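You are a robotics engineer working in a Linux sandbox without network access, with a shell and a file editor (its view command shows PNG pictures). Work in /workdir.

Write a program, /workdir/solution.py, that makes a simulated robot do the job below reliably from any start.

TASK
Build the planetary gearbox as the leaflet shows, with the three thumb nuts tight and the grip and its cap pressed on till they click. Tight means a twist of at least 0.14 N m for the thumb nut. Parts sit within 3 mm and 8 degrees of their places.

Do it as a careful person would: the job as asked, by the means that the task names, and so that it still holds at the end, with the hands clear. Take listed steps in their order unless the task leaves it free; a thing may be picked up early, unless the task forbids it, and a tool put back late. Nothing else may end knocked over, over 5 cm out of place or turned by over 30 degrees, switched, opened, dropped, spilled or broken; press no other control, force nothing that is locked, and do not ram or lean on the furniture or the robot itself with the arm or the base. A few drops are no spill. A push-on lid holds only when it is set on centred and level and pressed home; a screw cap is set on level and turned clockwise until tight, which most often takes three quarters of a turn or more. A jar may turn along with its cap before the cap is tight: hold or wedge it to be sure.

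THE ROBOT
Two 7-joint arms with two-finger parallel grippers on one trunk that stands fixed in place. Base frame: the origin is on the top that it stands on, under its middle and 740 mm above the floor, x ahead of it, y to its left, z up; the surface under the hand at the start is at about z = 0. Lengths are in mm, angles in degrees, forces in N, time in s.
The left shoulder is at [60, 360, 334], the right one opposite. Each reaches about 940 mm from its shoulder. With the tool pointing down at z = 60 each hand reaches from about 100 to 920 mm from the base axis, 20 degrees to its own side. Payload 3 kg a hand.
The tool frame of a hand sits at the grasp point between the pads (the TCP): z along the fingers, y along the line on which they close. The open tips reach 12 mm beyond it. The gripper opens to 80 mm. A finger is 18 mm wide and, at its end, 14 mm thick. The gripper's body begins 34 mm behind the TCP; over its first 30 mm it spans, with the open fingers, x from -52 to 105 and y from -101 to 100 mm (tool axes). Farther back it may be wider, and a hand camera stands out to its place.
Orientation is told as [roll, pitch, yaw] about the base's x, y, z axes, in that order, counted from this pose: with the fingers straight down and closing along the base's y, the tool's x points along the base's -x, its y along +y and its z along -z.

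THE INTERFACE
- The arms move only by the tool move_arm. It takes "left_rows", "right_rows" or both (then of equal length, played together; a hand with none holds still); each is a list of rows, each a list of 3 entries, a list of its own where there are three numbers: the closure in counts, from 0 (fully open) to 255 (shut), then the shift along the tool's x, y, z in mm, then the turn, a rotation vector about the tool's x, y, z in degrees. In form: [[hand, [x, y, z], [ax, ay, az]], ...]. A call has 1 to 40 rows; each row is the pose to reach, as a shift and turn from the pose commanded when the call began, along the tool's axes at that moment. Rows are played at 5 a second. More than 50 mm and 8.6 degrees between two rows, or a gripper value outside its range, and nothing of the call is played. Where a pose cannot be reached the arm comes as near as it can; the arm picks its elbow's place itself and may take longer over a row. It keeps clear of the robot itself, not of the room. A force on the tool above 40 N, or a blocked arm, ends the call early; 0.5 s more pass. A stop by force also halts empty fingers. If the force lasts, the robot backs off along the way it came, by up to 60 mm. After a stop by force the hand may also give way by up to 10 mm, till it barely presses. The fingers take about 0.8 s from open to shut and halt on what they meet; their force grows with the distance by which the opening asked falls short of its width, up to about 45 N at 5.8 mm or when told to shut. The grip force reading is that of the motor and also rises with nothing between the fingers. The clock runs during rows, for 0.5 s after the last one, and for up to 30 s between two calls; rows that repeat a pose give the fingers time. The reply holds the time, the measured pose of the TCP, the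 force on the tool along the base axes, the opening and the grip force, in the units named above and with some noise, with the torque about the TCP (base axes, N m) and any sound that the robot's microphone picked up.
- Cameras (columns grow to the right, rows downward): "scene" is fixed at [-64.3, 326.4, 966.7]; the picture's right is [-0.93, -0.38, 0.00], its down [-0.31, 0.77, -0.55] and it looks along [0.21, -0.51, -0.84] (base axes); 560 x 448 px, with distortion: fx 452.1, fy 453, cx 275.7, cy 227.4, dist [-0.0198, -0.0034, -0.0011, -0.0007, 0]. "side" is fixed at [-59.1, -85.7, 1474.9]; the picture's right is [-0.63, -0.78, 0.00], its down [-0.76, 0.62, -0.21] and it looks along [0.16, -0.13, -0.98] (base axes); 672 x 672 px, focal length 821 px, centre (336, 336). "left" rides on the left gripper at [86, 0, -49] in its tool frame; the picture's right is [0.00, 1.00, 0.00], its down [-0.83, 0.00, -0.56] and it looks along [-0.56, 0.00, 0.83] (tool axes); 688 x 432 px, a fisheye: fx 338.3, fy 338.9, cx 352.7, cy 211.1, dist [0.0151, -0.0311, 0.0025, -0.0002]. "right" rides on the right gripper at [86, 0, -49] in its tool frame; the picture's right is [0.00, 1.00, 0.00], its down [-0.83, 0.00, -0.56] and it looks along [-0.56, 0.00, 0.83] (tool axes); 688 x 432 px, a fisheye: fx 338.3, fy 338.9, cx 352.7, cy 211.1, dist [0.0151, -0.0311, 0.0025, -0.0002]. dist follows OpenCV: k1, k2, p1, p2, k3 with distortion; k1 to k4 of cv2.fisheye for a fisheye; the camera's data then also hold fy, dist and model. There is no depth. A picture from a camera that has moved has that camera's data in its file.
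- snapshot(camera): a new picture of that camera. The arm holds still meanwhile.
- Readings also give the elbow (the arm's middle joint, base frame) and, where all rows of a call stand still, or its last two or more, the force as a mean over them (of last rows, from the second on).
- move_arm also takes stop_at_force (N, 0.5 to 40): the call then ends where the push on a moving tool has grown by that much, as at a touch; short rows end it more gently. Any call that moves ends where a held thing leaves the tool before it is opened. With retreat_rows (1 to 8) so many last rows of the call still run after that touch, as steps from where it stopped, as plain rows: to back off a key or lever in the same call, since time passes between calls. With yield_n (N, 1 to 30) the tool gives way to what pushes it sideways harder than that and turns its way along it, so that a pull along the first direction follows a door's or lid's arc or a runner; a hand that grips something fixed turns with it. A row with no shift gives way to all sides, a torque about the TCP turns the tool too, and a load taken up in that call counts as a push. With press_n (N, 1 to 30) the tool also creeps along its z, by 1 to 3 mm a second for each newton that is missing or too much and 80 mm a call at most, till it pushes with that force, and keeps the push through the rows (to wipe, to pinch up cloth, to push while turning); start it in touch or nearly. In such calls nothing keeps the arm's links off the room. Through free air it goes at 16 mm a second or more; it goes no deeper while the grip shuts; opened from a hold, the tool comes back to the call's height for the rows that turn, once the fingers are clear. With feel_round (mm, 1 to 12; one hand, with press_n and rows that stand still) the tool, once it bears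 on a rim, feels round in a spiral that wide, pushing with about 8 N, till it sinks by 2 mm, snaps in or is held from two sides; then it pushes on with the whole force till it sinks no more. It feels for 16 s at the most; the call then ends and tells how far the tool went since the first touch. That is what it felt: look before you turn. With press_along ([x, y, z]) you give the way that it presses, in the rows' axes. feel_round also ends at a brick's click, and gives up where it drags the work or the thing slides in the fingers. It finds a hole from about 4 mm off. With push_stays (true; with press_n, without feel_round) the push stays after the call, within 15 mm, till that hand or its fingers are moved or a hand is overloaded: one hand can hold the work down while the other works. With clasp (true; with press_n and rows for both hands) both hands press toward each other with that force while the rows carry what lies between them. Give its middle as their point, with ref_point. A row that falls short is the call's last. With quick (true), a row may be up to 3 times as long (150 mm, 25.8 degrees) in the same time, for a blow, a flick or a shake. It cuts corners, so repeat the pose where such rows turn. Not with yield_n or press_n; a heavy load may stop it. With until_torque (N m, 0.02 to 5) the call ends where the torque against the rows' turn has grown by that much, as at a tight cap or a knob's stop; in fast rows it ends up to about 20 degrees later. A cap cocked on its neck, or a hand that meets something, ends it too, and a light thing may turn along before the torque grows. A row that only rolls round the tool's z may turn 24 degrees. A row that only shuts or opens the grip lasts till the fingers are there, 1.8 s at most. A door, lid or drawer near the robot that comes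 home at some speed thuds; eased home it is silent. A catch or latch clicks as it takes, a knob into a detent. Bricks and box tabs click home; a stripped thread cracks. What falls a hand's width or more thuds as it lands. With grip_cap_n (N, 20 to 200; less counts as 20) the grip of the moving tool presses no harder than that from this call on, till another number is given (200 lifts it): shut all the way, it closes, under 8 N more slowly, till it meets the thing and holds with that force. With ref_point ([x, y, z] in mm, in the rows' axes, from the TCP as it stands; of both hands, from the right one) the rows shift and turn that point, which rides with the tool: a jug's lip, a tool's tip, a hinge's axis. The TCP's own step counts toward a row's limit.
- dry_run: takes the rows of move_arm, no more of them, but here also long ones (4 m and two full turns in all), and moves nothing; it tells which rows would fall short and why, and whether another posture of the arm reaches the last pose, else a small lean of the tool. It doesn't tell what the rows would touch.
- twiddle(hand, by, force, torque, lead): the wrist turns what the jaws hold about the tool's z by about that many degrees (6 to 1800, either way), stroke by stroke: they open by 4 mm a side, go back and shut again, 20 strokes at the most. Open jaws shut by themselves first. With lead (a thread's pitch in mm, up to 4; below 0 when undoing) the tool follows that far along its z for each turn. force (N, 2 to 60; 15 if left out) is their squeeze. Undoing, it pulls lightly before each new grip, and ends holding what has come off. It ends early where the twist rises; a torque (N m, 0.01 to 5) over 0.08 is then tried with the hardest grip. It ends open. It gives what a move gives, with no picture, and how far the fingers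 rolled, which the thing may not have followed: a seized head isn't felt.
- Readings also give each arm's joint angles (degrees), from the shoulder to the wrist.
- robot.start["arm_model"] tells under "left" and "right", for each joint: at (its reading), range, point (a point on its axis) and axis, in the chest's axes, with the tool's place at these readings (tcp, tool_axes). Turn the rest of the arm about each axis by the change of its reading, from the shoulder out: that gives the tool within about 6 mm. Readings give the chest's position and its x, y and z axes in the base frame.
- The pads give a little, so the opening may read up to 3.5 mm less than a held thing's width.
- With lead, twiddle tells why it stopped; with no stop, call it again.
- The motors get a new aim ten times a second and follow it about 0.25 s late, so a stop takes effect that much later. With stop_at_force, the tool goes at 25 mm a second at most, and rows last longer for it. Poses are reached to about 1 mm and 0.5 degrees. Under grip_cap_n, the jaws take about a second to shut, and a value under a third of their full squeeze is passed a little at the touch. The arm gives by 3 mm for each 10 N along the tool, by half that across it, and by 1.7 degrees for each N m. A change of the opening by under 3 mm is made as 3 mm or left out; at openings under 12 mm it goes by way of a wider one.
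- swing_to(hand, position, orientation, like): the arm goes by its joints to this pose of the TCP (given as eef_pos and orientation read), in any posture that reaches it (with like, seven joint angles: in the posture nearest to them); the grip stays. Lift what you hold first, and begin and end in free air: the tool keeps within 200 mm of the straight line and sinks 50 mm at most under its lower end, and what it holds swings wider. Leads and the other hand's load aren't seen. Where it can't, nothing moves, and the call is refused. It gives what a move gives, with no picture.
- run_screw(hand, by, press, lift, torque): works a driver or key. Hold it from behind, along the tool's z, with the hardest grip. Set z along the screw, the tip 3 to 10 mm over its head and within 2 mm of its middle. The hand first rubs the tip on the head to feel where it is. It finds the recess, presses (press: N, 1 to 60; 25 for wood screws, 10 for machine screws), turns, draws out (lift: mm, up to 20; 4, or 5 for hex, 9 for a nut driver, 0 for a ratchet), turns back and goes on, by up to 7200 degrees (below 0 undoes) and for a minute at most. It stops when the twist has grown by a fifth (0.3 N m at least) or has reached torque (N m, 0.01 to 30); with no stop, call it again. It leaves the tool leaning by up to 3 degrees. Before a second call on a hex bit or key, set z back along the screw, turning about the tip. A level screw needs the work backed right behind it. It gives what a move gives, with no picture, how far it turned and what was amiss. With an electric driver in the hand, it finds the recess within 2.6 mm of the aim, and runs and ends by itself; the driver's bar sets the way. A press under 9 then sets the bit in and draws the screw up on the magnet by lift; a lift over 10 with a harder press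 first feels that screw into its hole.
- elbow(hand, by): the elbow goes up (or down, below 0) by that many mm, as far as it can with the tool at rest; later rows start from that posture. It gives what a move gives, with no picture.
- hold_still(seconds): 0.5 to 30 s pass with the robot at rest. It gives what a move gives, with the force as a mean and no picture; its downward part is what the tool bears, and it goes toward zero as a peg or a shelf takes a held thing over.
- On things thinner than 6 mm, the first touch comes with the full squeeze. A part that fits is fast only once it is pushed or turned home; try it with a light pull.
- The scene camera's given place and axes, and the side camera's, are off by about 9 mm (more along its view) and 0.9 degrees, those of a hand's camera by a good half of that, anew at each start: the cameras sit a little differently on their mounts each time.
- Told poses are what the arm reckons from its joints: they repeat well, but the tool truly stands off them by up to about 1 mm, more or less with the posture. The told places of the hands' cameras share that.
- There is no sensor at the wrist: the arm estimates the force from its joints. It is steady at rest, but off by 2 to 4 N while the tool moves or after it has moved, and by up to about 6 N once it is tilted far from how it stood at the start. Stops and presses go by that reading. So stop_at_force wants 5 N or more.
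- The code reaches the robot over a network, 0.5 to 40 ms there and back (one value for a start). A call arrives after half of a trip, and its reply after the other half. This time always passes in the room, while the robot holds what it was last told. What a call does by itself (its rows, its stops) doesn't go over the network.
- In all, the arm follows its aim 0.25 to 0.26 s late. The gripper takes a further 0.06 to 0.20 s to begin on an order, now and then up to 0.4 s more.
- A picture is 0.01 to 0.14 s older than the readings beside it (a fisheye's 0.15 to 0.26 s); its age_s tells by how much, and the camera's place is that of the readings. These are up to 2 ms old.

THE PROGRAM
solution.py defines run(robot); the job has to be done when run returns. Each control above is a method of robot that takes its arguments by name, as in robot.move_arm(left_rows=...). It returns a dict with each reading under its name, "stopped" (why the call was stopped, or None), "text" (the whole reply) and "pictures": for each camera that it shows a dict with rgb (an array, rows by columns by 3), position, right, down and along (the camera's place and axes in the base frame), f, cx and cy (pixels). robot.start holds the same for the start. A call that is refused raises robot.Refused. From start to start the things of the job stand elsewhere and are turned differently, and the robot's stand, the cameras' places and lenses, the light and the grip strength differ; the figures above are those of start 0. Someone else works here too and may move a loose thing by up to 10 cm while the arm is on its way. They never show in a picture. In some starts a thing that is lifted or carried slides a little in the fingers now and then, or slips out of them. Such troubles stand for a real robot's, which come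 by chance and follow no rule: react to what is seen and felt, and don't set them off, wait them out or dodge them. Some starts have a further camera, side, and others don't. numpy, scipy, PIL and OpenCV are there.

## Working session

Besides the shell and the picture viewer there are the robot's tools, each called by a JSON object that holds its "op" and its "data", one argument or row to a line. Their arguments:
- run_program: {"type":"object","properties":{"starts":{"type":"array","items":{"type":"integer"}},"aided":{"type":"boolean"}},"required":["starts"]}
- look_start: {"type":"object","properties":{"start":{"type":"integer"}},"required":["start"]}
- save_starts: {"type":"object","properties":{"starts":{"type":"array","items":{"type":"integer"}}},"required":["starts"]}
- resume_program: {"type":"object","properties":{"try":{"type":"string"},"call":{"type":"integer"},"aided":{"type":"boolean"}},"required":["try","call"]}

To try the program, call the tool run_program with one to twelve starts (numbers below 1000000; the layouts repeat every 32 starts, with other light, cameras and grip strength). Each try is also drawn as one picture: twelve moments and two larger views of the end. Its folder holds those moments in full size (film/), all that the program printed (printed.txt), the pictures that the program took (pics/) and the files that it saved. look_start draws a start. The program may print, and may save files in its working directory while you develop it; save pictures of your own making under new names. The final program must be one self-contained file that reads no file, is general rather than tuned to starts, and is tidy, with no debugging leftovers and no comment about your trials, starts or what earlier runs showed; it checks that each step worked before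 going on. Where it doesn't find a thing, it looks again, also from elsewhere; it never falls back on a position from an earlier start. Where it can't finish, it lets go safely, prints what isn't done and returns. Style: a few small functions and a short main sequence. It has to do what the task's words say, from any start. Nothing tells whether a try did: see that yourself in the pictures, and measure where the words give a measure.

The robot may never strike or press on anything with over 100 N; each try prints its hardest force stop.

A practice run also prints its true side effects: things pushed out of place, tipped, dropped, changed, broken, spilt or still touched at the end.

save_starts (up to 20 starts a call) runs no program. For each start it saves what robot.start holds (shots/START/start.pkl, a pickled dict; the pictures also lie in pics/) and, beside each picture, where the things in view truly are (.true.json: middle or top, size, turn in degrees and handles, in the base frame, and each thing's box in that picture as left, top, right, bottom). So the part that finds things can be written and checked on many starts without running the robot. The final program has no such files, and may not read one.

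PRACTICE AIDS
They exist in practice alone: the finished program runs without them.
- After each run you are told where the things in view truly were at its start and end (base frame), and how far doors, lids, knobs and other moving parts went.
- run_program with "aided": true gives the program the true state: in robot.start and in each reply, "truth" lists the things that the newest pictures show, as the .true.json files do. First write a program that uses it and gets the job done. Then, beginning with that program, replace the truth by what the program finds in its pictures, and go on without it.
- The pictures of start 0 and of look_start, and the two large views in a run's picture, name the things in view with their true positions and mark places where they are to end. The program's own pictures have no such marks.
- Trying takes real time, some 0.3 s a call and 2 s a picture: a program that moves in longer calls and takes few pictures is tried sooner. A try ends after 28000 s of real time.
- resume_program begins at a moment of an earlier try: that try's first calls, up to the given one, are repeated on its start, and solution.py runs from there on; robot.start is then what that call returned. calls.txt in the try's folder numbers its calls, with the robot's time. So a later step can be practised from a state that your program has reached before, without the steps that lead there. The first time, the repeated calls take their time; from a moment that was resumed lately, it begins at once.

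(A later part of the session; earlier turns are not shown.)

```bash
cd /workdir/dev; cat s5_bench.py; cat devlib.py e23.py
```

```text
# ---------------------------------------------------------------- the table and what lies on it

PLATE_TOP, LIP = 12, polar(81.5, np.arange(0, 360, 9))
LUGS = polar(94, [45, 135, 225, 315])
LUG_CORNERS = polar(98, np.add.outer([41, 49], [0, 90, 180, 270]).ravel(), 4)
CALIBRATION = [  # the hand's turn and lean, and its place over the base
    (0, 0, (-40, 0, 220)), (0, 0, (0, 50, 110)), (40, 22, (0, 0, 120)), (85, 0, (0, 0, 100)), (20, 0, (0, -50, 110)),
    (-40, 0, (0, 0, 100)), (-85, 22, (0, 0, 120)), (-105, 0, (-40, 0, 220)), (-145, 0, (0, 0, 100))]
OUTLOOKS = [  # for the right hand, mirrored for the left: the eye, what it looks at, the yaw
    ((350, -230, 420), (350, -230, 0), 0), ((190, 70, 380), (140, 90, 0), 15), ((280, -540, 400), (220, -540, 0), -45),
    ((470, -150, 330), (470, -150, 0), 30), ((430, -450, 330), (430, -450, 0), -30), ((250, -130, 280), (150, -130, 0), 60),
    ((130, -640, 330), (60, -540, 0), -80), ((330, -340, 260), (230, -340, 0), 0)]
SIGHTS = np.array([(yaw, rise) for yaw in range(0, 360, 30) for rise in (56, 80, 105)])  # for looking at one spot


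class Bench:
    """Knows the two arms, the base, the loose parts and the parts that are built in."""

    def __init__(self, robot):
        self.room = Room([Kinematics(robot.start, side).shoulder for side in ("right", "left")])
        self.arms = [Arm(robot, side, self.room) for side in ("right", "left")]
        self.arms[0].other, self.arms[1].other = self.arms[::-1]
        self.base = None
        self.loose, self.built, self.pegs = [], [], []
        self.stray = None            # a part that was let go or lost and not seen since, where it was last
        self.builder = self.arms[0]  # the arm that gets best at the seat in hand
        self.vain_hunts = 0

    def built_parts(self):
        return [Part(seat.kind, self.base @ seat.pose) for seat in self.built]

    def parts(self):
        return self.loose + self.built_parts()

    # ---- obstacles

    def mind(self, but=None, building=False):
        """Tells the room what stands on the table, but for one part; when building, the base's plate doesn't count."""
        drums = [(*place, *size) for place in self.pegs for size in ((24, 6), (4, 20))]
        drums += [drum for part in self.parts() if part is not but for drum in part.drums()]
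        drums += [(*post[:2], 4, 60) for post in carry(self.base, POSTS)]
        if not building:
            drums += [(*self.base[:2, 3], *size) for size in ((86, 8), (4, 22))]
            drums += [(*lug[:2], 13, 7) for lug in carry(self.base, LUGS)]
            drums += [(*lip[:2], 4.5, 15) for lip in carry(self.base, LIP)]
        self.room.drums = np.array(drums)

    def on_table(self, place):
        """Whether a place is on the table, off the leaflet and the robot."""
        return (-70 < place[0] < self.base[0, 3] + CLUTTER_FROM + 20 and abs(place[1] - self.base[1, 3]) < 650
                and self.room.leaflet_gaps(np.r_[place, 0]) > 0 and drum_gaps(np.r_[place, 0, 0], self.room.feet) > 0)

    def lies_free(self, place):
        return self.on_table(place) and length(place - self.base[:2, 3]) > 88

    # ---- looking

    def whole_table(self):
        return table_grid((300, self.base[1, 3]), 380, 660)

    def plain(self, view, kind):
        """The view less the known parts of that kind's colour."""
        return view.without([part for part in self.parts() if part.kind.hue == kind.hue or kind is RACE])

    def off_base(self, view, kind):
        """The view less the base, for a kind that has its colour."""
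        return view.without([Part(BASE, self.base)]) if kind in (CAP, RACE) else view

    def rest_of(self, view, kind):
        """The view less all known things that could be mixed up with a loose part of that kind."""
        return self.off_base(self.plain(view, kind), kind)

    def candidates(self, view, kind, grid):
        """The loose parts of a kind that a picture shows; a bearing lies on its holder or on the bare table."""
        for rest in kind.rests:
            places = [place for place in spots(view, kind, grid + rest * UP) if self.lies_free(place[:2])
                      and (len(kind.rests) == 1 or view.wood_round(place + 3 * UP, 16) == (rest == 0))]
            for place in places[:COUNTS[kind] + 4]:
                part = locate(view, kind, frame(place))
                part.distance = length(view.tool[:3, 3] - place)
                if part.score > 0.62 and part.distance < 650:
                    yield part

    def notice(self, view, centre=None, reach=150, kinds=COUNTS):
        """Notes the loose parts that a picture shows round a place, or anywhere, and returns them."""
        grid = self.whole_table() if centre is None else table_grid(centre, reach, reach)
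        view, noticed = view.without(self.built_parts()), []
        for kind in kinds:
            noticed += [part for part in self.candidates(self.off_base(view, kind), kind, grid)
                        if not any(overlap(part, other) for other in noticed + self.loose)]
        for part in noticed:
            same = [other for other in self.loose if other.kind is part.kind and length(other.place - part.place) < 18]
            if all(part.distance < other.distance + 60 or part.distance < 200 for other in same):
                self.loose = [other for other in self.loose if other not in same] + [part]
            if part.pose[2, 3] > 10 and all(length(peg - part.place) > 18 for peg in self.pegs):
                self.pegs.append(part.place)
        self.mind()
        return [part for part in noticed if part in self.loose]

    def missing(self):
        return [kind for kind, count in COUNTS.items() if sum(part.kind is kind for part in self.loose + self.built) < count]

    def outlook(self, arm, number):
        """A picture of the table from high up, or None where the arm can't take it."""
        eye, target, yaw = OUTLOOKS[number]
        side = np.array([1, 1 if arm.side == "right" else -1, 1])
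        eye, target = eye * side, target * side
        eye[1] = min(eye[1], self.room.middle[1] + LEFT_WALL - 230)
        try:
            arm.go_above([viewing_pose(eye, target, side[1] * yaw + turn) for turn in (0, 15, -15)])
            return arm.look()
        except Trouble:
            return None

    def find_base(self):
        for number in (0, 3, 1, 5):
            for arm in self.arms:
                view = self.outlook(arm, number)
                places = spots(view, PLATE, table_grid((340, 0), 220, 420)) if view else []
                for base in (locate(view, PLATE, frame(place), 25, 10) for place in places[:3]):
                    if base.score > 0.6:
                        self.room.middle = np.r_[base.place, 0]
                        self.base = frame(self.room.middle)
                        return self.mind()
        raise Trouble("the base is not to be seen")

    def calibrate(self, arm):
        """Finds how the camera sits on the hand, and the base as this arm reckons, from pictures all round the base."""
        heading, views = bearing_of(self.base[:3, 3] - arm.shoulder), []
        for turn, lean, offset in CALIBRATION:
            goals = [frame(self.base[:3, 3], (heading + turn + more) * UP) @ frame(rotvec=(0, lean, 0)) @ tool_pose(offset)
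                     for more in (0, -12, 12)]
            if arm.options(goals):
                arm.go_above(goals)
                views.append(arm.look())
        pose, _ = fit(views, PLATE, self.base, [20, 20, 3, 0, 0, 0], (40, 20, 10, 5), mount_slack=[8, 8, 8, 1, 1, 1])
        pose = max(turned(pose, 1), key=lambda base: sum(
            pick(view.hue("steel"), view.project(carry(base, POSTS + 57 * UP))).sum()
            + pick(view.hue("black"), view.project(carry(base, LUG_CORNERS))).sum() for view in views))
        pose, shares = fit(views, BASE, pose, [20, 20, 3, 0, 0, 3], (6, 3, 2), mount_slack=[8, 8, 8, 1, 1, 1])
        if len(views) < 5 or np.median(shares) < 0.7:
            raise Trouble(f"the {arm.side} camera's pictures of the base don't agree")
        arm.mount = views[0].mount
        arm.base = self.base = pose
        self.mind()

    def survey(self):
        """Finds the base, the leaflet and the parts."""
        for arm in self.arms:
            arm.go(frame((-30, 0, 70)) @ arm.aim)
            arm.swing(PARKED)
        self.find_base()
        views = []
        for arm in self.arms:
            self.calibrate(arm)
            views += [view for view in (self.outlook(arm, number) for number in (1, 0, 2)) if view]
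        leaflet = find_leaflet(views)
        if leaflet is not None:
            self.room.leaflet, self.room.leaflet_reach = leaflet, LEAFLET_WIDTH / 2 + 15
        for view in views:
            self.notice(view)
        for arm in self.arms:
            for number in range(3, len(OUTLOOKS)):
                view = self.outlook(arm, number) if self.missing() else None
                if view:
                    self.notice(view, kinds=self.missing())

    def close_ups(self, arms, point, distance=150, costs=0.0):
        """Yields pictures of a point from three sides, taken by the handiest of these arms."""
        def effort(arm):
            least = {number: cost for cost, number, _ in arm.options(goals, arm.opening, 0, costs)[::-1]}
            return sum(sorted([*least.values(), 99, 99, 99])[:3])

        yaws, rises = SIGHTS.T
        eyes = distance * polar(-np.cos(np.radians(rises)), yaws, np.sin(np.radians(rises)))
        goals, costs = [viewing_pose(point + eye, point, yaw) for eye, yaw in zip(eyes, yaws)], costs + rises / 6
        self.mind()
        arm = min(arms, key=effort)
        for _ in range(3):
            number = arm.go_above(goals, arm.opening, 0, costs)
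            yield arm.look()
            costs = costs + 20 * (length(eyes - eyes[number]) < 0.7 * distance)

    def lookouts(self, last):
        """Yields pictures of the table, first round the place where a part was last."""
        with contextlib.suppress(Trouble):
            yield from self.close_ups(self.arms, np.r_[last, 0], 280)
        yield from filter(None, (self.outlook(arm, number) for arm in self.arms for number in range(len(OUTLOOKS))))

    def clues(self, view, kind):
        """The likeliest points of the table, near the camera, at which a picture shows a kind's colour."""
        points = spots(self.rest_of(view, kind), kind, self.whole_table())
        return [point for point in points if self.on_table(point[:2]) and length(point - view.tool[:3, 3]) < 550][:5]

    def inspect(self, kind, point):
        """Looks closely at a point for a part of that kind; notes it and tells whether it is there."""
        views = list(self.close_ups(self.arms, point + 25 * UP))
        floors = [0, PLATE_TOP] if length(point - self.base[:3, 3]) < 110 else [0]
        part = examine([self.rest_of(view, kind) for view in views], kind, point, floors)
        if kind is BEARING and (tilt_of(part.pose) > 45 or not part.shows_at(point)):
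            part = on_edge([self.plain(view, RACE) for view in views], point, floors)
        if part.shows_at(point):
            part.askew = not (part.lies_flat and self.lies_free(part.place))
            self.loose.append(part)
        return part in self.loose

    def hunt(self, kind, last):
        """Looks for a part that may lie anywhere and any way up, by inspecting the spots of its colour."""
        looks, tried = [BEARING, RACE] if kind is BEARING else [kind], []
        for view in self.lookouts(last):
            points = [point for look in looks for point in self.clues(view, look)]
            for point in sorted(points, key=lambda point: length(point[:2] - last))[:1 + len(looks)]:
                if all(length(point - other) > 25 for other in tried):
                    tried.append(point)
                    with contextlib.suppress(Trouble):
                        if self.inspect(kind, point):
                            return
        self.vain_hunts += 1

    def find(self, kind):
        """The loose parts of a kind, or only the one that is askew; looks for a stray one first."""
        if self.stray or all(part.kind is not kind for part in self.loose):
            last, self.stray = self.stray.place if self.stray else self.base[:2, 3], None
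            self.hunt(kind, last)
        parts = [part for part in self.loose if part.kind is kind]
        if not parts:
            raise Trouble(f"no {kind.name} is to be seen")
        return [part for part in parts if part.askew] or parts

    def park(self):
        for arm in self.arms:
            if not arm.is_parked:
                arm.swing(PARKED)


def overlap(part, other):
    """Whether a part would lie within a thing of the same look: a nut in the sun gear, a cap in a bearing's shadow."""
    gap = length(part.place - other.place)
    return (part.kind, other.kind) in ((NUT, SUN), (CAP, BEARING), (BEARING, GRIP)) and gap < 30


import pickle, time, inspect, traceback
np.set_printoptions(suppress=True,precision=2,linewidth=250)
LIMIT=1800;LOG=[];OUT=open('out.txt','w',buffering=1);STATE={'truth':{}}
_print=print
def say(*a): _print(*a,file=OUT)
def print(*a): say('PRINT',*a); _print(f'#{STATE["n"]}',*[str(x)[:110] for x in a])
def six(T): return np.r_[T[:3,3],Rotation.from_matrix(T[:3,:3]).as_rotvec(degrees=True)]
def save(): pickle.dump(LOG,open('log.pkl','wb'))
def show(side,r,tag=''):
    g=lambda n:r[side+'_'+n]
    ex={k:v for k,v in r.items() if not k.startswith(('left','right','chest')) and k not in('text','pictures','clock','truth','arm_model') and not k.startswith(('stopped ','stops so')) and v}
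    say(f'#{STATE.get("n")} {side[0]} {tag} t{r["clock"]}',g('eef_pos'),g('orientation'),'F',g('wrist_force'),'Mz',g('moment')[2],'w',g('grip_width'),str(ex).replace("; the commanded pose now lies on the row's line, as far along as the tool got",'').replace('the force on the tool changed by as much as was asked','FORCE')[:400] if ex else '')
class Spy:
    def __init__(s,robot): s._r=robot; STATE['n']=0; STATE['start']=robot.start
    def __getattr__(s,name):
        f=getattr(s._r,name)
        if name in('start','Refused'): return f
        def call(**k):
            STATE['n']+=1
            if STATE['n']>LIMIT: raise SystemError('call limit')
            try: r=f(**k)
            except s._r.Refused as e: STATE['n']-=1; say(f'#{STATE["n"]} REFUSED',name,str(e)[:150]); raise
            if name=='snapshot': STATE['pic']=r['pictures'][k['camera']];STATE['truth']=r.get('truth')
            elif name=='dry_run':
                if 'fall short' in r['text']: say(f'#{STATE["n"]} dry',r['text'][:200].replace('\n',' '))
            else:
                opts={a:b for a,b in k.items() if not a.endswith('rows') and a not in('like','position','orientation','hand','seconds')}
                side=k.get('hand') or ('left' if 'left_rows' in k else 'right')
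                if name!='hold_still' or r.get('heard') or r.get('stopped'):
                    who=[x.function for x in inspect.stack(0)[1:9] if x.function not in('call','follow','go','feel','hop','swing','try_above','go_above','<module>','_look','look')][:1]
                    show(side,r,name[:5]+' '+' '.join(who+[f'{x}={y}' for x,y in opts.items()]))
                    if name=='twiddle': say('      TEXT',[l for l in r['text'].split('\n') if not l.startswith(('left','right','chest','clock'))])
            return r
        return call
_look=Arm.look
def look(s):
    try: return _look(s)
    finally:
        LOG.append(dict(tag=inspect.stack(0)[1].function,n=STATE['n'],cam=s.side,pic={k:v for k,v in STATE['pic'].items() if k!='rgb'},mount=s.mount,base=s.base,truth=STATE.get('truth'),read={k:v for k,v in s.reading.items() if k not in('pictures','text')}));say(f'#{STATE["n"]} picture {len(LOG)-1} {LOG[-1]["tag"]} q',s.posture.round().astype(int))
Arm.look=look
_fit=fit
def fit(views,kind,pose,slack,*a,**k):
    p,q=_fit(views,kind,pose,slack,*a,**k);who=[f.function for f in inspect.stack(0)[1:3]]
    if who[0] not in('locate','on_edge','examine'):
        say('   fit',who[0],kind.name,'at',p[:3,3],'yaw %.1f'%bearing_of(p[:3,0]),'tilt',np.degrees(p[:2,2]),'moved',p[:3,3]-pose[:3,3],'in tool',carry(np.linalg.inv(views[-1].tool),p[:3,3]),'share',q)
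        if LOG: LOG[-1].setdefault('fits',[]).append((kind.name,p))
    return p,q
_plan=plan_grasp
def plan_grasp(*a):
    g=_plan(*a)
    if not g: say('PLAN none');return g
    T=g.part.pose@g.hold
    say('PLAN',g.part.kind.name,g.part.pose[:3,3],'%.2f'%g.part.score,g.arm.side,'cost %.1f'%g.cost,'lean %.0f'%np.degrees(np.arcsin(T[2,0])),'open',g.opening,'suits',g.suits);return g
plan_grasp.__name__='plan_grasp'
_examine=examine
def examine(views,kind,point,floors): return told(_examine(views,kind,point,floors),kind,'EXAMINE')
_on_edge=on_edge
def on_edge(*a): return told(_on_edge(*a),BEARING,'EXAMINE edge')
def told(p,kind,tag):
    T=[t for t in STATE.get('truth') or [] if length(np.array(t['centre'][:2])-p.place)<45]
    say(tag,kind.name,carry(p.pose,kind.height/2*UP),'tilt %.0f'%tilt_of(p.pose),'score %.2f'%p.score,'low %.1f'%p.heights.min(),'TRUE',[(t['name'],t['centre'],t.get('tilt')) for t in T]);return p
def report(bench):
    for a in bench.arms: say(a.side,'mount',six(np.linalg.inv(MOUNT)@a.mount),'base',six(a.base))
    say('leaflet',six(bench.room.leaflet))
    for p in bench.loose: say(p.kind.name,p.pose[:3,3],'%.2f %.0f'%(p.score,p.distance))
KINDS={k.name:k for k in COUNTS}
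def checkpoint(bench,tag):
    P=lambda ps:[(p.kind.name,p.pose,p.score,p.distance) for p in ps]
    d=dict(n=STATE['n'],start={k:v for k,v in STATE['start'].items() if k!='pictures'},base=bench.base,loose=P(bench.loose),built=len(bench.built),pegs=bench.pegs,room=dict(vars(bench.room)),
        arms=[{k:({a:b for a,b in v.items() if a!='pictures'} if k=='reading' else v) for k,v in vars(a).items() if k in('reading','aim','closure','hover','mount','base','random')} for a in bench.arms])
    pickle.dump(d,open(f'ck_{STATE["n"]}.pkl','wb')); say('CHECKPOINT',STATE['n'],tag)
def restore(robot,path):
    d=pickle.load(open(path,'rb'))
    class R:
        start=d['start']
        def __getattr__(s,n): return getattr(robot,n)
    b=_Bench(Spy(R()));STATE['n']=d['n']
    P=lambda ps:[Part(KINDS[n],*r) for n,*r in ps]
    b.base,b.loose,b.built,b.pegs=d['base'],P(d['loose']),SEATS[:d['built']],d['pegs'];vars(b.room).update(d['room'])
    for a,x in zip(b.arms,d['arms']): vars(a).update(x)
    return b
_Bench=Bench;RESUME=None;UNTIL=99
def run(robot):
    bench=restore(robot,RESUME) if RESUME else Bench(Spy(robot))
    try:
        if not RESUME: bench.survey();report(bench)
        for seat in SEATS[len(bench.built):UNTIL]:
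            checkpoint(bench,f'seat {len(bench.built)} {seat.kind.name}');build(bench,seat)
        print('built')
    except Trouble as trouble: print(f'Stopped, since {trouble}. Built {len(bench.built)}')
    except Exception: print('CRASH');say(traceback.format_exc())
    finally: save()
    STATE['n']-=100*(STATE['n']>LIMIT)
    try: withdraw(bench)
    finally: save()

# drop test: lets parts fall over the base, then leaves the rest to build()
LIMIT=2000;_insert=insert;DROP=set();RNG=[None];HIST=[]
def insert(bench,arm,seat):
    k=SEATS.index(seat)
    if k not in DROP: return _insert(bench,arm,seat)
    DROP.discard(k);kind=seat.kind;r=RNG[0];bench.mind(building=True)
    off=polar(r.choice([r.uniform(2,10),r.uniform(10,50)]),r.uniform(0,360))
    poses=frame(off)@turned(arm.base@seat.release,kind.period)
    arm.go_above(frame(seat.lift*UP)@poses@np.linalg.inv(arm.held.pose),kind.width+8,0)
    bench.stray=Part(kind,arm.pose@arm.held.pose);arm.held=None;arm.grip(kind.width+10)
    say('DROPPED',k,kind.name,off,bench.stray.pose[:3,3]);HIST.append((k,STATE['n']))
    raise Trouble('DROP')
_p=print
def print(*a):
    if 'Trying again' in str(a[0]): say('PRINT',*a)
    else: _p(*a)
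def run(robot):
    bench=Bench(Spy(robot));seed=int(robot.start['pictures']['scene']['rgb'].sum());RNG[0]=r=np.random.default_rng(seed)
    DROP.update(PLANS[seed%len(PLANS)]);last=max(DROP);say('DROPS',DROP);out=[]
    try:
        bench.survey();report(bench)
        for k,seat in enumerate(SEATS[:last+1]):
            checkpoint(bench,f'seat {k} {seat.kind.name}');n=STATE['n'];d=k in DROP;build(bench,seat)
            if d: out.append(f'{k}:{STATE["n"]-n}')
        print('ok',*out)
    except Trouble as trouble: print('FAILED at',len(bench.built),*out,trouble)
    except Exception: print('CRASH',len(bench.built),*out);say(traceback.format_exc())
    finally: save()
PLANS=[(0,1,2,3),(0,1,2,3,5,6,7),(8,9,10),(9,10,11),(10,11,12,13),(13,14),(8,14)]
```

```bash
cd /workdir; mkdir -p dev/old/v039; cp dev/s*.py dev/old/v039/; cp dev/old/v037/solution.py solution.py; grep -n DROPPED runs/039_start419/out.txt; awk '/DROPPED/{n=NR} {a[NR]=$0} END{for(i=n;i<=NR;i++) print a[i]}' runs/039_start419/out.txt | grep -v "swing \| picture " | cut -c1-230 | head -150
```

```text
105:DROPPED 0 bearing [-28.96  -5.18   0.  ] [310.69  -4.95  76.  ]
199:DROPPED 1 bearing [4.16 3.61 0.  ] [386.08   4.32  75.98]
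300:DROPPED 2 bearing [-6.5  -1.79  0.  ] [311.82  34.33  75.87]
407:DROPPED 3 bearing [ 11.35 -29.78   0.  ] [330.3  -65.39  75.83]
DROPPED 3 bearing [ 11.35 -29.78   0.  ] [330.3  -65.39  75.83]
PRINT Trying again, since DROP.
EXAMINE bearing [322.95 -64.22  15.5 ] tilt 0 score 1.00 low 12.0 TRUE [('skate bearing', [323.0, -64.0, 16.0], 0)]
PLAN bearing [322.95 -64.22  12.  ] 1.00 left cost 5.3 lean 15 open 34 suits False
#521 l move_ ask t587.3 [324.5, -72.7, 100.0] [-0.2, 0.2, -150.0] F [-1.2, 0.1, 2.2] Mz 0.07 w 34.6 
#527 l move_ ask t593.4 [325.9, -67.4, 38.6] [-0.2, 15.0, -49.6] F [0.2, 1.0, 2.4] Mz 0.06 w 34.6 
#528 l move_ ask stop_at_force=10 t594.5 [324.4, -65.6, 30.6] [-0.3, 14.9, -49.7] F [-0.8, 2.0, 7.0] Mz 0.06 w 34.6 
   fit pick_up bearing at [322.95 -63.89  12.31] yaw 1.5 tilt [0. 0.] moved [-0.01  0.33  0.31] in tool [-2.54  0.09 18.25] share [0.99 0.98]
#531 l move_ ask t597.1 [322.8, -67.2, 30.8] [-0.2, 15.0, -49.9] F [-6.5, -2.8, 7.7] Mz -0.02 w 0.0 
#532 l move_ ask t599.1 [322.8, -67.1, 30.8] [-0.3, 15.0, -49.9] F [-2.2, -0.6, 2.2] Mz -0.02 w 34.0 
PRINT Trying again, since the fingers did not close on the bearing.
#533 l move_ ask t600.6 [329.4, -71.6, 99.4] [-0.3, 15.0, -49.9] F [-0.2, -0.6, 0.5] Mz -0.03 w 34.0 
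EXAMINE bearing [302.56 -54.86  15.5 ] tilt 0 score 0.99 low 12.0 TRUE [('skate bearing', [303.0, -55.0, 16.0], 0)]
PLAN bearing [302.56 -54.86  12.  ] 0.99 left cost 7.1 lean 15 open 34 suits False
#553 l move_ ask t626.7 [307.8, -60.6, 100.3] [0.1, 0.2, 30.0] F [0.8, 0.9, 1.3] Mz 0.0 w 34.0 
#559 l move_ ask t633.0 [303.5, -58.5, 38.9] [0.1, 15.0, -75.7] F [2.0, -1.4, 1.5] Mz 0.05 w 34.0 
#560 l move_ ask stop_at_force=10 t634.1 [302.9, -57.0, 30.7] [0.0, 14.8, -75.7] F [-1.6, -0.6, 6.9] Mz 0.06 w 34.1 
   fit pick_up bearing at [302.5  -54.86  11.73] yaw 85.7 tilt [0. 0.] moved [-0.05  0.   -0.27] in tool [-2.74  0.15 18.9 ] share [0.99 0.99]
#563 l move_ ask t636.8 [301.0, -57.6, 30.9] [-0.3, 14.7, -75.9] F [-6.6, -0.8, 8.9] Mz -0.03 w 0.0 
#564 l move_ ask t638.7 [301.2, -57.2, 30.9] [-0.4, 14.7, -75.9] F [-0.8, 0.8, 1.2] Mz -0.04 w 34.0 
PRINT Trying again, since the fingers did not close on the bearing.
#565 l move_ ask t640.2 [304.9, -64.5, 98.6] [0.1, 15.1, -75.7] F [-1.5, -0.3, 1.3] Mz -0.01 w 34.0 
   fit look_at_seat bearing at [319.03 -36.09  14.29] yaw 0.1 tilt [0. 0.] moved [0. 0. 0.] in tool [ 1.94  0.3  82.52] share [0.]
   fit look_at_seat bearing at [319.03 -36.09  14.29] yaw 0.1 tilt [0. 0.] moved [0. 0. 0.] in tool [ 1.91 -0.6  82.62] share [0.]
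   fit look_at_seat bearing at [319.03 -36.09  14.29] yaw 0.1 tilt [0. 0.] moved [0. 0. 0.] in tool [ 1.52 -0.04 82.73] share [0.]
EXAMINE bearing [290.71 -43.95  15.5 ] tilt 0 score 0.99 low 12.0 TRUE [('skate bearing', [291.0, -44.0, 16.0], 0)]
PLAN bearing [290.71 -43.95  12.  ] 0.99 right cost 5.3 lean 15 open 34 suits False
#600 r move_ ask t682.4 [421.7, -359.6, 656.8] [0.0, 0.0, 0.1] F [-0.2, 0.3, -0.9] Mz -0.21 w 34.2 
#608 r move_ ask t692.7 [293.6, -41.4, 38.8] [0.0, 15.0, 37.6] F [1.1, 1.2, -0.7] Mz 0.04 w 34.2 
#609 r move_ ask stop_at_force=10 t693.8 [292.2, -42.3, 30.5] [0.0, 14.8, 37.5] F [2.0, 1.9, 3.7] Mz 0.08 w 34.2 
   fit pick_up bearing at [290.7  -44.21  11.63] yaw 88.6 tilt [0. 0.] moved [-0.01 -0.26 -0.37] in tool [-2.41 -0.62 18.88] share [0.97 0.98]
#612 r move_ ask t696.5 [292.7, -40.4, 33.1] [0.2, 14.6, 37.6] F [0.3, 4.2, 9.8] Mz -0.02 w 0.0 
#613 r move_ ask t698.5 [292.6, -40.4, 33.2] [0.3, 14.6, 37.6] F [-0.7, 1.4, -0.6] Mz -0.05 w 34.0 
PRINT Trying again, since the fingers did not close on the bearing.
#614 r move_ ask t700.0 [298.1, -38.3, 99.1] [0.0, 15.1, 37.6] F [-0.6, 0.5, -0.3] Mz -0.06 w 34.0 
EXAMINE bearing [279.39 -30.43  15.5 ] tilt 0 score 1.00 low 12.0 TRUE [('skate bearing', [280.0, -31.0, 16.0], 0)]
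PLAN bearing [279.39 -30.43  12.  ] 1.00 left cost 4.6 lean 0 open 34 suits False
#637 l move_ ask t733.1 [283.8, -34.8, 99.9] [-0.1, 0.3, 30.0] F [-1.6, 0.9, 0.6] Mz -0.02 w 34.0 
#643 l move_ ask t739.3 [279.2, -30.1, 37.1] [0.0, 0.0, -63.4] F [-1.1, 0.9, 2.4] Mz -0.01 w 34.0 
#644 l move_ ask stop_at_force=10 t740.4 [279.4, -30.2, 26.7] [0.0, 0.0, -63.4] F [-1.4, 0.1, 2.1] Mz -0.06 w 34.0 
   fit pick_up bearing at [279.57 -30.5   11.84] yaw 54.9 tilt [0. 0.] moved [ 0.18 -0.07 -0.16] in tool [-0.44 -0.03 15.06] share [1.   0.99]
#647 l move_ ask t747.5 [276.8, -31.7, 27.0] [-0.1, 0.0, -63.7] F [-7.6, -2.7, 1.5] Mz -0.12 w 26.1 
#648 l move_ ask t749.2 [276.7, -31.7, 26.9] [0.0, 0.0, -63.7] F [-0.4, 1.1, 1.5] Mz -0.08 w 34.1 
PRINT Trying again, since the fingers did not close on the bearing.
#649 l move_ ask t750.7 [279.1, -30.1, 96.8] [0.0, 0.0, -63.7] F [0.7, -0.6, -0.3] Mz -0.04 w 34.1 
EXAMINE bearing [279.23 -30.58  15.5 ] tilt 0 score 0.99 low 12.0 TRUE [('skate bearing', [279.0, -31.0, 16.0], 0)]
PLAN bearing [279.23 -30.58  12.  ] 0.99 left cost 4.7 lean 0 open 34 suits False
#669 l move_ ask t782.6 [282.1, -37.9, 100.1] [0.0, 0.2, -179.8] F [-0.6, 0.4, 3.0] Mz -0.02 w 34.1 
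#675 l move_ ask t789.2 [279.1, -30.2, 37.1] [0.2, 0.2, -66.9] F [-1.1, -0.1, 2.6] Mz 0.02 w 34.1 
#676 l move_ ask stop_at_force=10 t790.4 [279.0, -30.5, 26.7] [0.2, 0.2, -66.9] F [-1.6, 0.0, 1.6] Mz 0.01 w 34.1 
   fit pick_up bearing at [279.03 -30.15  12.25] yaw 144.8 tilt [0. 0.] moved [-0.21  0.43  0.25] in tool [ 0.39  0.06 14.65] share [0.99 0.99]
#679 l move_ ask t797.5 [276.6, -31.9, 26.7] [0.1, 0.2, -67.2] F [-5.7, -3.1, 1.7] Mz 0.0 w 26.0 
#680 l move_ ask t799.0 [276.6, -31.9, 26.7] [0.2, 0.2, -67.2] F [0.3, -0.6, 1.2] Mz 0.04 w 34.0 
PRINT Trying again, since the fingers did not close on the bearing.
#681 l move_ ask t800.5 [279.1, -30.0, 96.6] [0.2, 0.2, -66.7] F [-0.2, 0.2, -1.3] Mz 0.1 w 34.0 
EXAMINE bearing [279.29 -30.53  15.5 ] tilt 0 score 0.98 low 12.0 TRUE [('skate bearing', [279.0, -31.0, 16.0], 0)]
PLAN bearing [279.29 -30.53  12.  ] 0.98 right cost 4.8 lean 15 open 34 suits False
#701 r move_ ask t828.0 [421.8, -360.3, 656.3] [0.2, 0.0, 0.1] F [0.1, 0.2, -1.1] Mz -0.09 w 34.0 
#709 r move_ ask t838.2 [277.8, -26.8, 37.4] [-0.1, 15.0, 107.8] F [2.0, 0.4, -0.7] Mz 0.09 w 34.0 
#710 r move_ ask stop_at_force=10 t839.3 [278.5, -29.0, 27.2] [-0.1, 15.0, 107.8] F [0.5, 1.4, -0.7] Mz -0.04 w 34.0 
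   fit pick_up bearing at [279.14 -30.47  10.62] yaw -28.6 tilt [0. 0.] moved [-0.15  0.05 -1.38] in tool [-2.68 -0.1  16.66] share [0.97 0.99]
#713 r move_ ask t846.3 [275.7, -29.4, 27.5] [0.1, 15.1, 108.6] F [-7.9, -1.8, 1.4] Mz 0.21 w 26.4 
#714 r move_ ask t848.0 [275.7, -29.3, 27.4] [0.0, 15.1, 108.6] F [1.2, -0.1, -2.0] Mz -0.13 w 34.3 
PRINT Trying again, since the fingers did not close on the bearing.
#715 r move_ ask t849.6 [275.9, -21.5, 96.8] [0.0, 15.0, 108.0] F [0.6, 2.2, -1.3] Mz -0.17 w 34.3 
EXAMINE bearing [279.01 -30.14  15.5 ] tilt 0 score 0.99 low 12.0 TRUE [('skate bearing', [279.0, -30.0, 16.0], 0)]
PLAN bearing [279.01 -30.14  12.  ] 0.99 left cost 4.7 lean 0 open 34 suits False
#738 l move_ ask t886.0 [280.3, -37.5, 99.9] [0.0, 0.3, -179.9] F [0.6, 1.5, 1.4] Mz 0.09 w 34.0 
#744 l move_ ask t892.8 [279.4, -30.2, 37.0] [-0.1, 0.1, -54.8] F [0.5, 0.8, 1.9] Mz 0.0 w 34.0 
#745 l move_ ask stop_at_force=10 t893.9 [279.4, -30.4, 26.6] [-0.1, 0.1, -54.8] F [-0.5, 0.0, 3.8] Mz 0.08 w 34.0 
   fit pick_up bearing at [278.92 -30.03  11.84] yaw -81.9 tilt [0. 0.] moved [-0.09  0.11 -0.16] in tool [ 0.55 -0.15 14.86] share [1.   0.99]
#748 l move_ ask t901.0 [277.2, -32.4, 27.1] [-0.2, 0.0, -55.8] F [-6.3, -4.9, 1.8] Mz -0.49 w 26.4 
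#749 l move_ ask t902.7 [277.2, -32.5, 27.0] [-0.1, 0.0, -55.9] F [-0.4, 0.0, 3.0] Mz -0.05 w 34.3 
PRINT Trying again, since the fingers did not close on the bearing.
#750 l move_ ask t904.2 [278.8, -29.8, 97.2] [-0.1, 0.0, -54.9] F [-1.2, 0.5, -0.9] Mz -0.03 w 34.3 
EXAMINE bearing [279.29 -30.63  15.5 ] tilt 0 score 0.99 low 12.0 TRUE [('skate bearing', [279.0, -31.0, 16.0], 0)]
PLAN bearing [279.29 -30.63  12.  ] 0.99 left cost 4.8 lean 0 open 34 suits False
#770 l move_ ask t933.3 [282.2, -37.3, 100.4] [-0.2, 0.2, -179.8] F [-1.1, 1.8, -0.2] Mz -0.06 w 34.3 
#776 l move_ ask t940.1 [279.8, -30.8, 37.5] [0.0, 0.0, -58.7] F [-1.8, 0.8, 1.3] Mz 0.01 w 34.3 
#777 l move_ ask stop_at_force=10 t941.2 [279.4, -31.0, 26.8] [0.0, 0.0, -58.6] F [-1.1, -0.5, 1.4] Mz 0.01 w 34.3 
   fit pick_up bearing at [279.35 -31.06  11.72] yaw 122.2 tilt [0. 0.] moved [ 0.06 -0.43 -0.28] in tool [-0.1  -0.13 15.18] share [0.97 1.  ]
#780 l move_ ask t948.3 [276.9, -32.2, 26.7] [-0.1, 0.0, -58.8] F [-6.3, -2.7, -0.9] Mz 0.03 w 26.0 
#781 l move_ ask t950.4 [276.9, -32.2, 26.6] [0.1, 0.0, -58.7] F [0.3, 1.5, -1.0] Mz -0.03 w 34.0 
PRINT Trying again, since the fingers did not close on the bearing.
#782 l move_ ask t952.0 [279.4, -30.2, 97.3] [0.1, 0.0, -58.6] F [-1.3, -0.6, -0.7] Mz 0.03 w 34.0 
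EXAMINE bearing [279.42 -30.67  15.5 ] tilt 0 score 0.98 low 12.0 TRUE [('skate bearing', [279.0, -31.0, 16.0], 0)]
PLAN bearing [279.42 -30.67  12.  ] 0.98 left cost 4.9 lean 0 open 34 suits False
#802 l move_ ask t980.4 [282.1, -37.5, 100.2] [-0.1, 0.4, -179.7] F [-1.4, -0.2, 1.4] Mz -0.01 w 34.0 
#808 l move_ ask t987.5 [279.7, -31.0, 37.5] [-0.1, 0.1, -48.5] F [0.7, -0.1, 3.5] Mz 0.12 w 34.0 
#809 l move_ ask stop_at_force=10 t988.9 [279.3, -30.5, 29.2] [-0.2, 0.1, -48.6] F [-1.0, 0.3, 2.7] Mz 0.09 w 34.0 {'stopped': "stopped in row 3 (left hand): FORCE"}
PRINT Trying again, since the fingers met something beside the bearing.
#810 l move_ ask t990.4 [279.5, -29.9, 96.5] [-0.1, 0.1, -48.5] F [-0.6, -0.1, 1.1] Mz 0.05 w 34.0 
EXAMINE bearing [279.29 -30.66  15.5 ] tilt 0 score 0.99 low 12.0 TRUE [('skate bearing', [279.0, -31.0, 16.0], 0)]
PLAN bearing [279.29 -30.66  12.  ] 0.99 right cost 4.8 lean 15 open 34 suits False
#830 r move_ ask t1019.6 [422.0, -359.9, 656.9] [-0.2, 0.0, 0.2] F [-0.2, 1.5, -0.2] Mz 0.1 w 34.3 
#838 r move_ ask t1030.1 [277.5, -26.9, 38.3] [0.0, 15.2, 111.1] F [0.8, 0.6, -0.6] Mz 0.0 w 34.3 
#839 r move_ ask stop_at_force=10 t1031.3 [279.0, -28.4, 28.4] [0.0, 15.2, 111.1] F [1.1, 1.4, -2.0] Mz -0.05 w 34.3 
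   fit pick_up bearing at [279.67 -31.41  12.13] yaw -95.7 tilt [0. 0.] moved [ 0.38 -0.75  0.13] in tool [-1.5   0.38 16.45] share [0.99 0.99]
#842 r move_ ask t1038.3 [276.0, -29.7, 28.4] [0.3, 15.3, 111.7] F [-6.8, -2.1, 0.8] Mz 0.22 w 26.1 
#843 r move_ ask t1040.0 [276.0, -29.7, 28.4] [0.1, 15.3, 111.5] F [0.8, -0.2, -1.2] Mz 0.0 w 34.0 
PRINT Trying again, since the fingers did not close on the bearing.
#844 r move_ ask t1041.5 [275.6, -21.6, 98.3] [0.1, 15.2, 111.5] F [2.2, 1.1, -1.2] Mz -0.05 w 34.0 
EXAMINE bearing [279.21 -30.41  15.5 ] tilt 0 score 0.99 low 12.0 TRUE [('skate bearing', [279.0, -31.0, 16.0], 0)]
PLAN bearing [279.21 -30.41  12.  ] 0.99 left cost 5.1 lean -15 open 34 suits False
#867 l move_ ask t1078.0 [282.1, -37.2, 100.2] [0.0, 0.1, -180.0] F [0.0, 0.3, 0.1] Mz 0.03 w 34.0 
#873 l move_ ask t1084.3 [278.3, -26.1, 38.4] [0.0, -15.0, -68.2] F [-2.4, 0.3, 1.6] Mz 0.04 w 34.0 
#874 l move_ ask stop_at_force=10 t1085.4 [278.8, -28.9, 28.6] [0.0, -15.0, -68.2] F [-1.1, 0.7, 2.0] Mz 0.03 w 34.0 
   fit pick_up bearing at [279.27 -30.62  11.75] yaw 131.6 tilt [0. 0.] moved [ 0.06 -0.2  -0.25] in tool [ 2.63 -0.33 16.85] share [0.98 0.94]
#877 l move_ ask t1092.5 [276.1, -30.2, 28.9] [-0.1, -15.1, -68.1] F [-8.6, -3.8, 0.9] Mz 0.25 w 26.1 
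#878 l move_ ask t1094.2 [276.1, -30.2, 28.9] [0.1, -15.1, -67.9] F [-1.6, 1.0, 0.8] Mz 0.02 w 34.0 
PRINT Trying again, since the fingers did not close on the bearing.
#879 l move_ ask t1095.7 [275.6, -20.7, 98.6] [0.2, -15.1, -68.5] F [-1.8, -1.2, -0.9] Mz 0.0 w 34.0 
EXAMINE bearing [279.28 -30.31  15.5 ] tilt 0 score 0.99 low 12.0 TRUE [('skate bearing', [279.0, -31.0, 16.0], 0)]
PLAN bearing [279.28 -30.31  12.  ] 0.99 left cost 5.3 lean 15 open 34 suits False
#899 l move_ ask t1123.4 [282.2, -37.3, 99.7] [-0.1, 0.1, -179.8] F [-0.5, -0.8, 0.3] Mz 0.01 w 34.0 
#905 l move_ ask t1130.5 [282.2, -32.7, 38.4] [0.1, 15.0, -47.8] F [-0.7, 0.3, 3.6] Mz -0.02 w 34.0 
#906 l move_ ask stop_at_force=10 t1131.6 [280.6, -31.5, 31.0] [-0.1, 14.9, -47.9] F [-1.6, 1.2, 7.5] Mz 0.01 w 34.1 
   fit pick_up bearing at [278.99 -30.28  12.04] yaw -34.9 tilt [0. 0.] moved [-0.29  0.03  0.04] in tool [-2.95 -0.34 18.83] share [0.98 0.95]
#909 l move_ ask t1134.3 [281.7, -32.3, 33.1] [-0.1, 14.6, -47.9] F [0.2, -0.5, 9.5] Mz 0.03 w 0.0 
#910 l move_ ask t1136.2 [281.8, -32.3, 33.1] [-0.1, 14.6, -47.9] F [-0.5, -0.3, 0.9] Mz -0.01 w 34.0 
PRINT Trying again, since the fingers did not close on the bearing.
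#911 l move_ ask t1137.9 [285.7, -37.1, 98.9] [0.1, 15.0, -47.8] F [-0.9, 0.1, 0.8] Mz -0.06 w 34.0 
EXAMINE bearing [279.48 -29.23  15.5 ] tilt 0 score 0.98 low 12.0 TRUE [('skate bearing', [280.0, -29.0, 16.0], 0)]
PLAN bearing [279.48 -29.23  12.  ] 0.98 left cost 5.0 lean 0 open 34 suits False
#931 l move_ ask t1167.3 [282.3, -35.3, 100.0] [0.0, 0.2, -179.9] F [-1.2, -1.3, 2.2] Mz 0.08 w 34.0 
#937 l move_ ask t1173.7 [279.7, -28.5, 37.3] [0.2, -0.1, -74.4] F [-0.4, 0.3, 1.5] Mz 0.07 w 34.0 
#938 l move_ ask stop_at_force=10 t1174.9 [279.9, -28.6, 29.5] [0.2, -0.1, -74.4] F [-1.4, -0.4, 0.8] Mz 0.1 w 34.0 {'stopped': 'stopped in row 3 (left hand): the force on the tool passed its limit at 40 N (the readings are from a
PRINT Trying again, since the fingers met something beside the bearing.
#939 l move_ ask t1176.4 [279.9, -28.2, 96.0] [0.2, -0.2, -74.4] F [-2.0, -0.4, 0.8] Mz 0.04 w 34.0 
EXAMINE bearing [279.59 -29.28  15.5 ] tilt 0 score 0.99 low 12.0 TRUE [('skate bearing', [280.0, -29.0, 16.0], 0)]
PLAN bearing [279.59 -29.28  12.  ] 0.99 left cost 5.5 lean -15 open 34 suits False
#959 l move_ ask t1204.0 [282.5, -35.4, 99.9] [0.0, 0.3, 179.9] F [0.5, 0.6, 3.2] Mz 0.08 w 34.0 
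#965 l move_ ask t1210.8 [278.4, -24.7, 38.8] [-0.1, -14.9, -71.4] F [-3.1, 1.3, 1.4] Mz 0.19 w 34.0 
#966 l move_ ask stop_at_force=10 t1212.0 [279.1, -26.8, 31.0] [-0.1, -14.8, -71.4] F [-0.9, -1.6, 1.2] Mz 0.1 w 34.0 {'stopped': 'stopped in row 3 (left hand): the force on the tool passed its limit at 40 N (the readings are from
PRINT Trying again, since the fingers met something beside the bearing.
#967 l move_ ask t1213.7 [276.7, -18.7, 98.4] [0.0, -14.9, -71.4] F [-0.8, 0.4, 1.0] Mz 0.02 w 34.0 
EXAMINE bearing [279.58 -29.17  15.5 ] tilt 0 score 0.99 low 12.0 TRUE [('skate bearing', [280.0, -29.0, 16.0], 0)]
PLAN bearing [279.58 -29.17  12.  ] 0.99 right cost 5.6 lean 15 open 34 suits False
#987 r move_ ask t1242.4 [421.3, -359.5, 656.7] [0.0, 0.0, 0.2] F [0.0, 1.2, -1.8] Mz 0.0 w 34.0 
#995 r move_ ask t1252.5 [283.4, -28.1, 38.3] [0.0, 15.0, 22.2] F [0.7, 2.1, -0.4] Mz 0.16 w 34.0 
#996 r move_ ask stop_at_force=10 t1253.6 [281.3, -28.6, 28.1] [0.0, 15.0, 22.2] F [0.4, 1.2, 0.1] Mz 0.09 w 34.0 
   fit pick_up bearing at [279.61 -29.31  11.61] yaw 88.6 tilt [0. 0.] moved [ 0.03 -0.15 -0.39] in tool [-2.5  -0.02 16.41] share [1.   0.98]
#999 r move_ ask t1256.3 [281.3, -28.6, 28.1] [0.0, 15.0, 22.2] F [0.3, 1.2, 0.1] Mz 0.09 w 20.4 
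   fit pick_up bearing at [279.56 -29.16  11.61] yaw 89.9 tilt [-0. -0.] moved [-0.06  0.15  0.  ] in tool [-2.51  0.14 16.4 ] share [0.98]
#1002 r move_ ask t1258.1 [281.0, -28.9, 36.1] [0.0, 15.0, 22.2] F [0.1, 1.4, -1.5] Mz 0.05 w 20.4 
#1003 r move_ ask t1259.6 [288.6, -25.8, 98.1] [0.0, 15.0, 22.2] F [0.7, 0.4, -1.4] Mz -0.09 w 20.4 
PRINT FAILED at 3 0:117 1:124 2:127 the bearing could not be brought to its place
```

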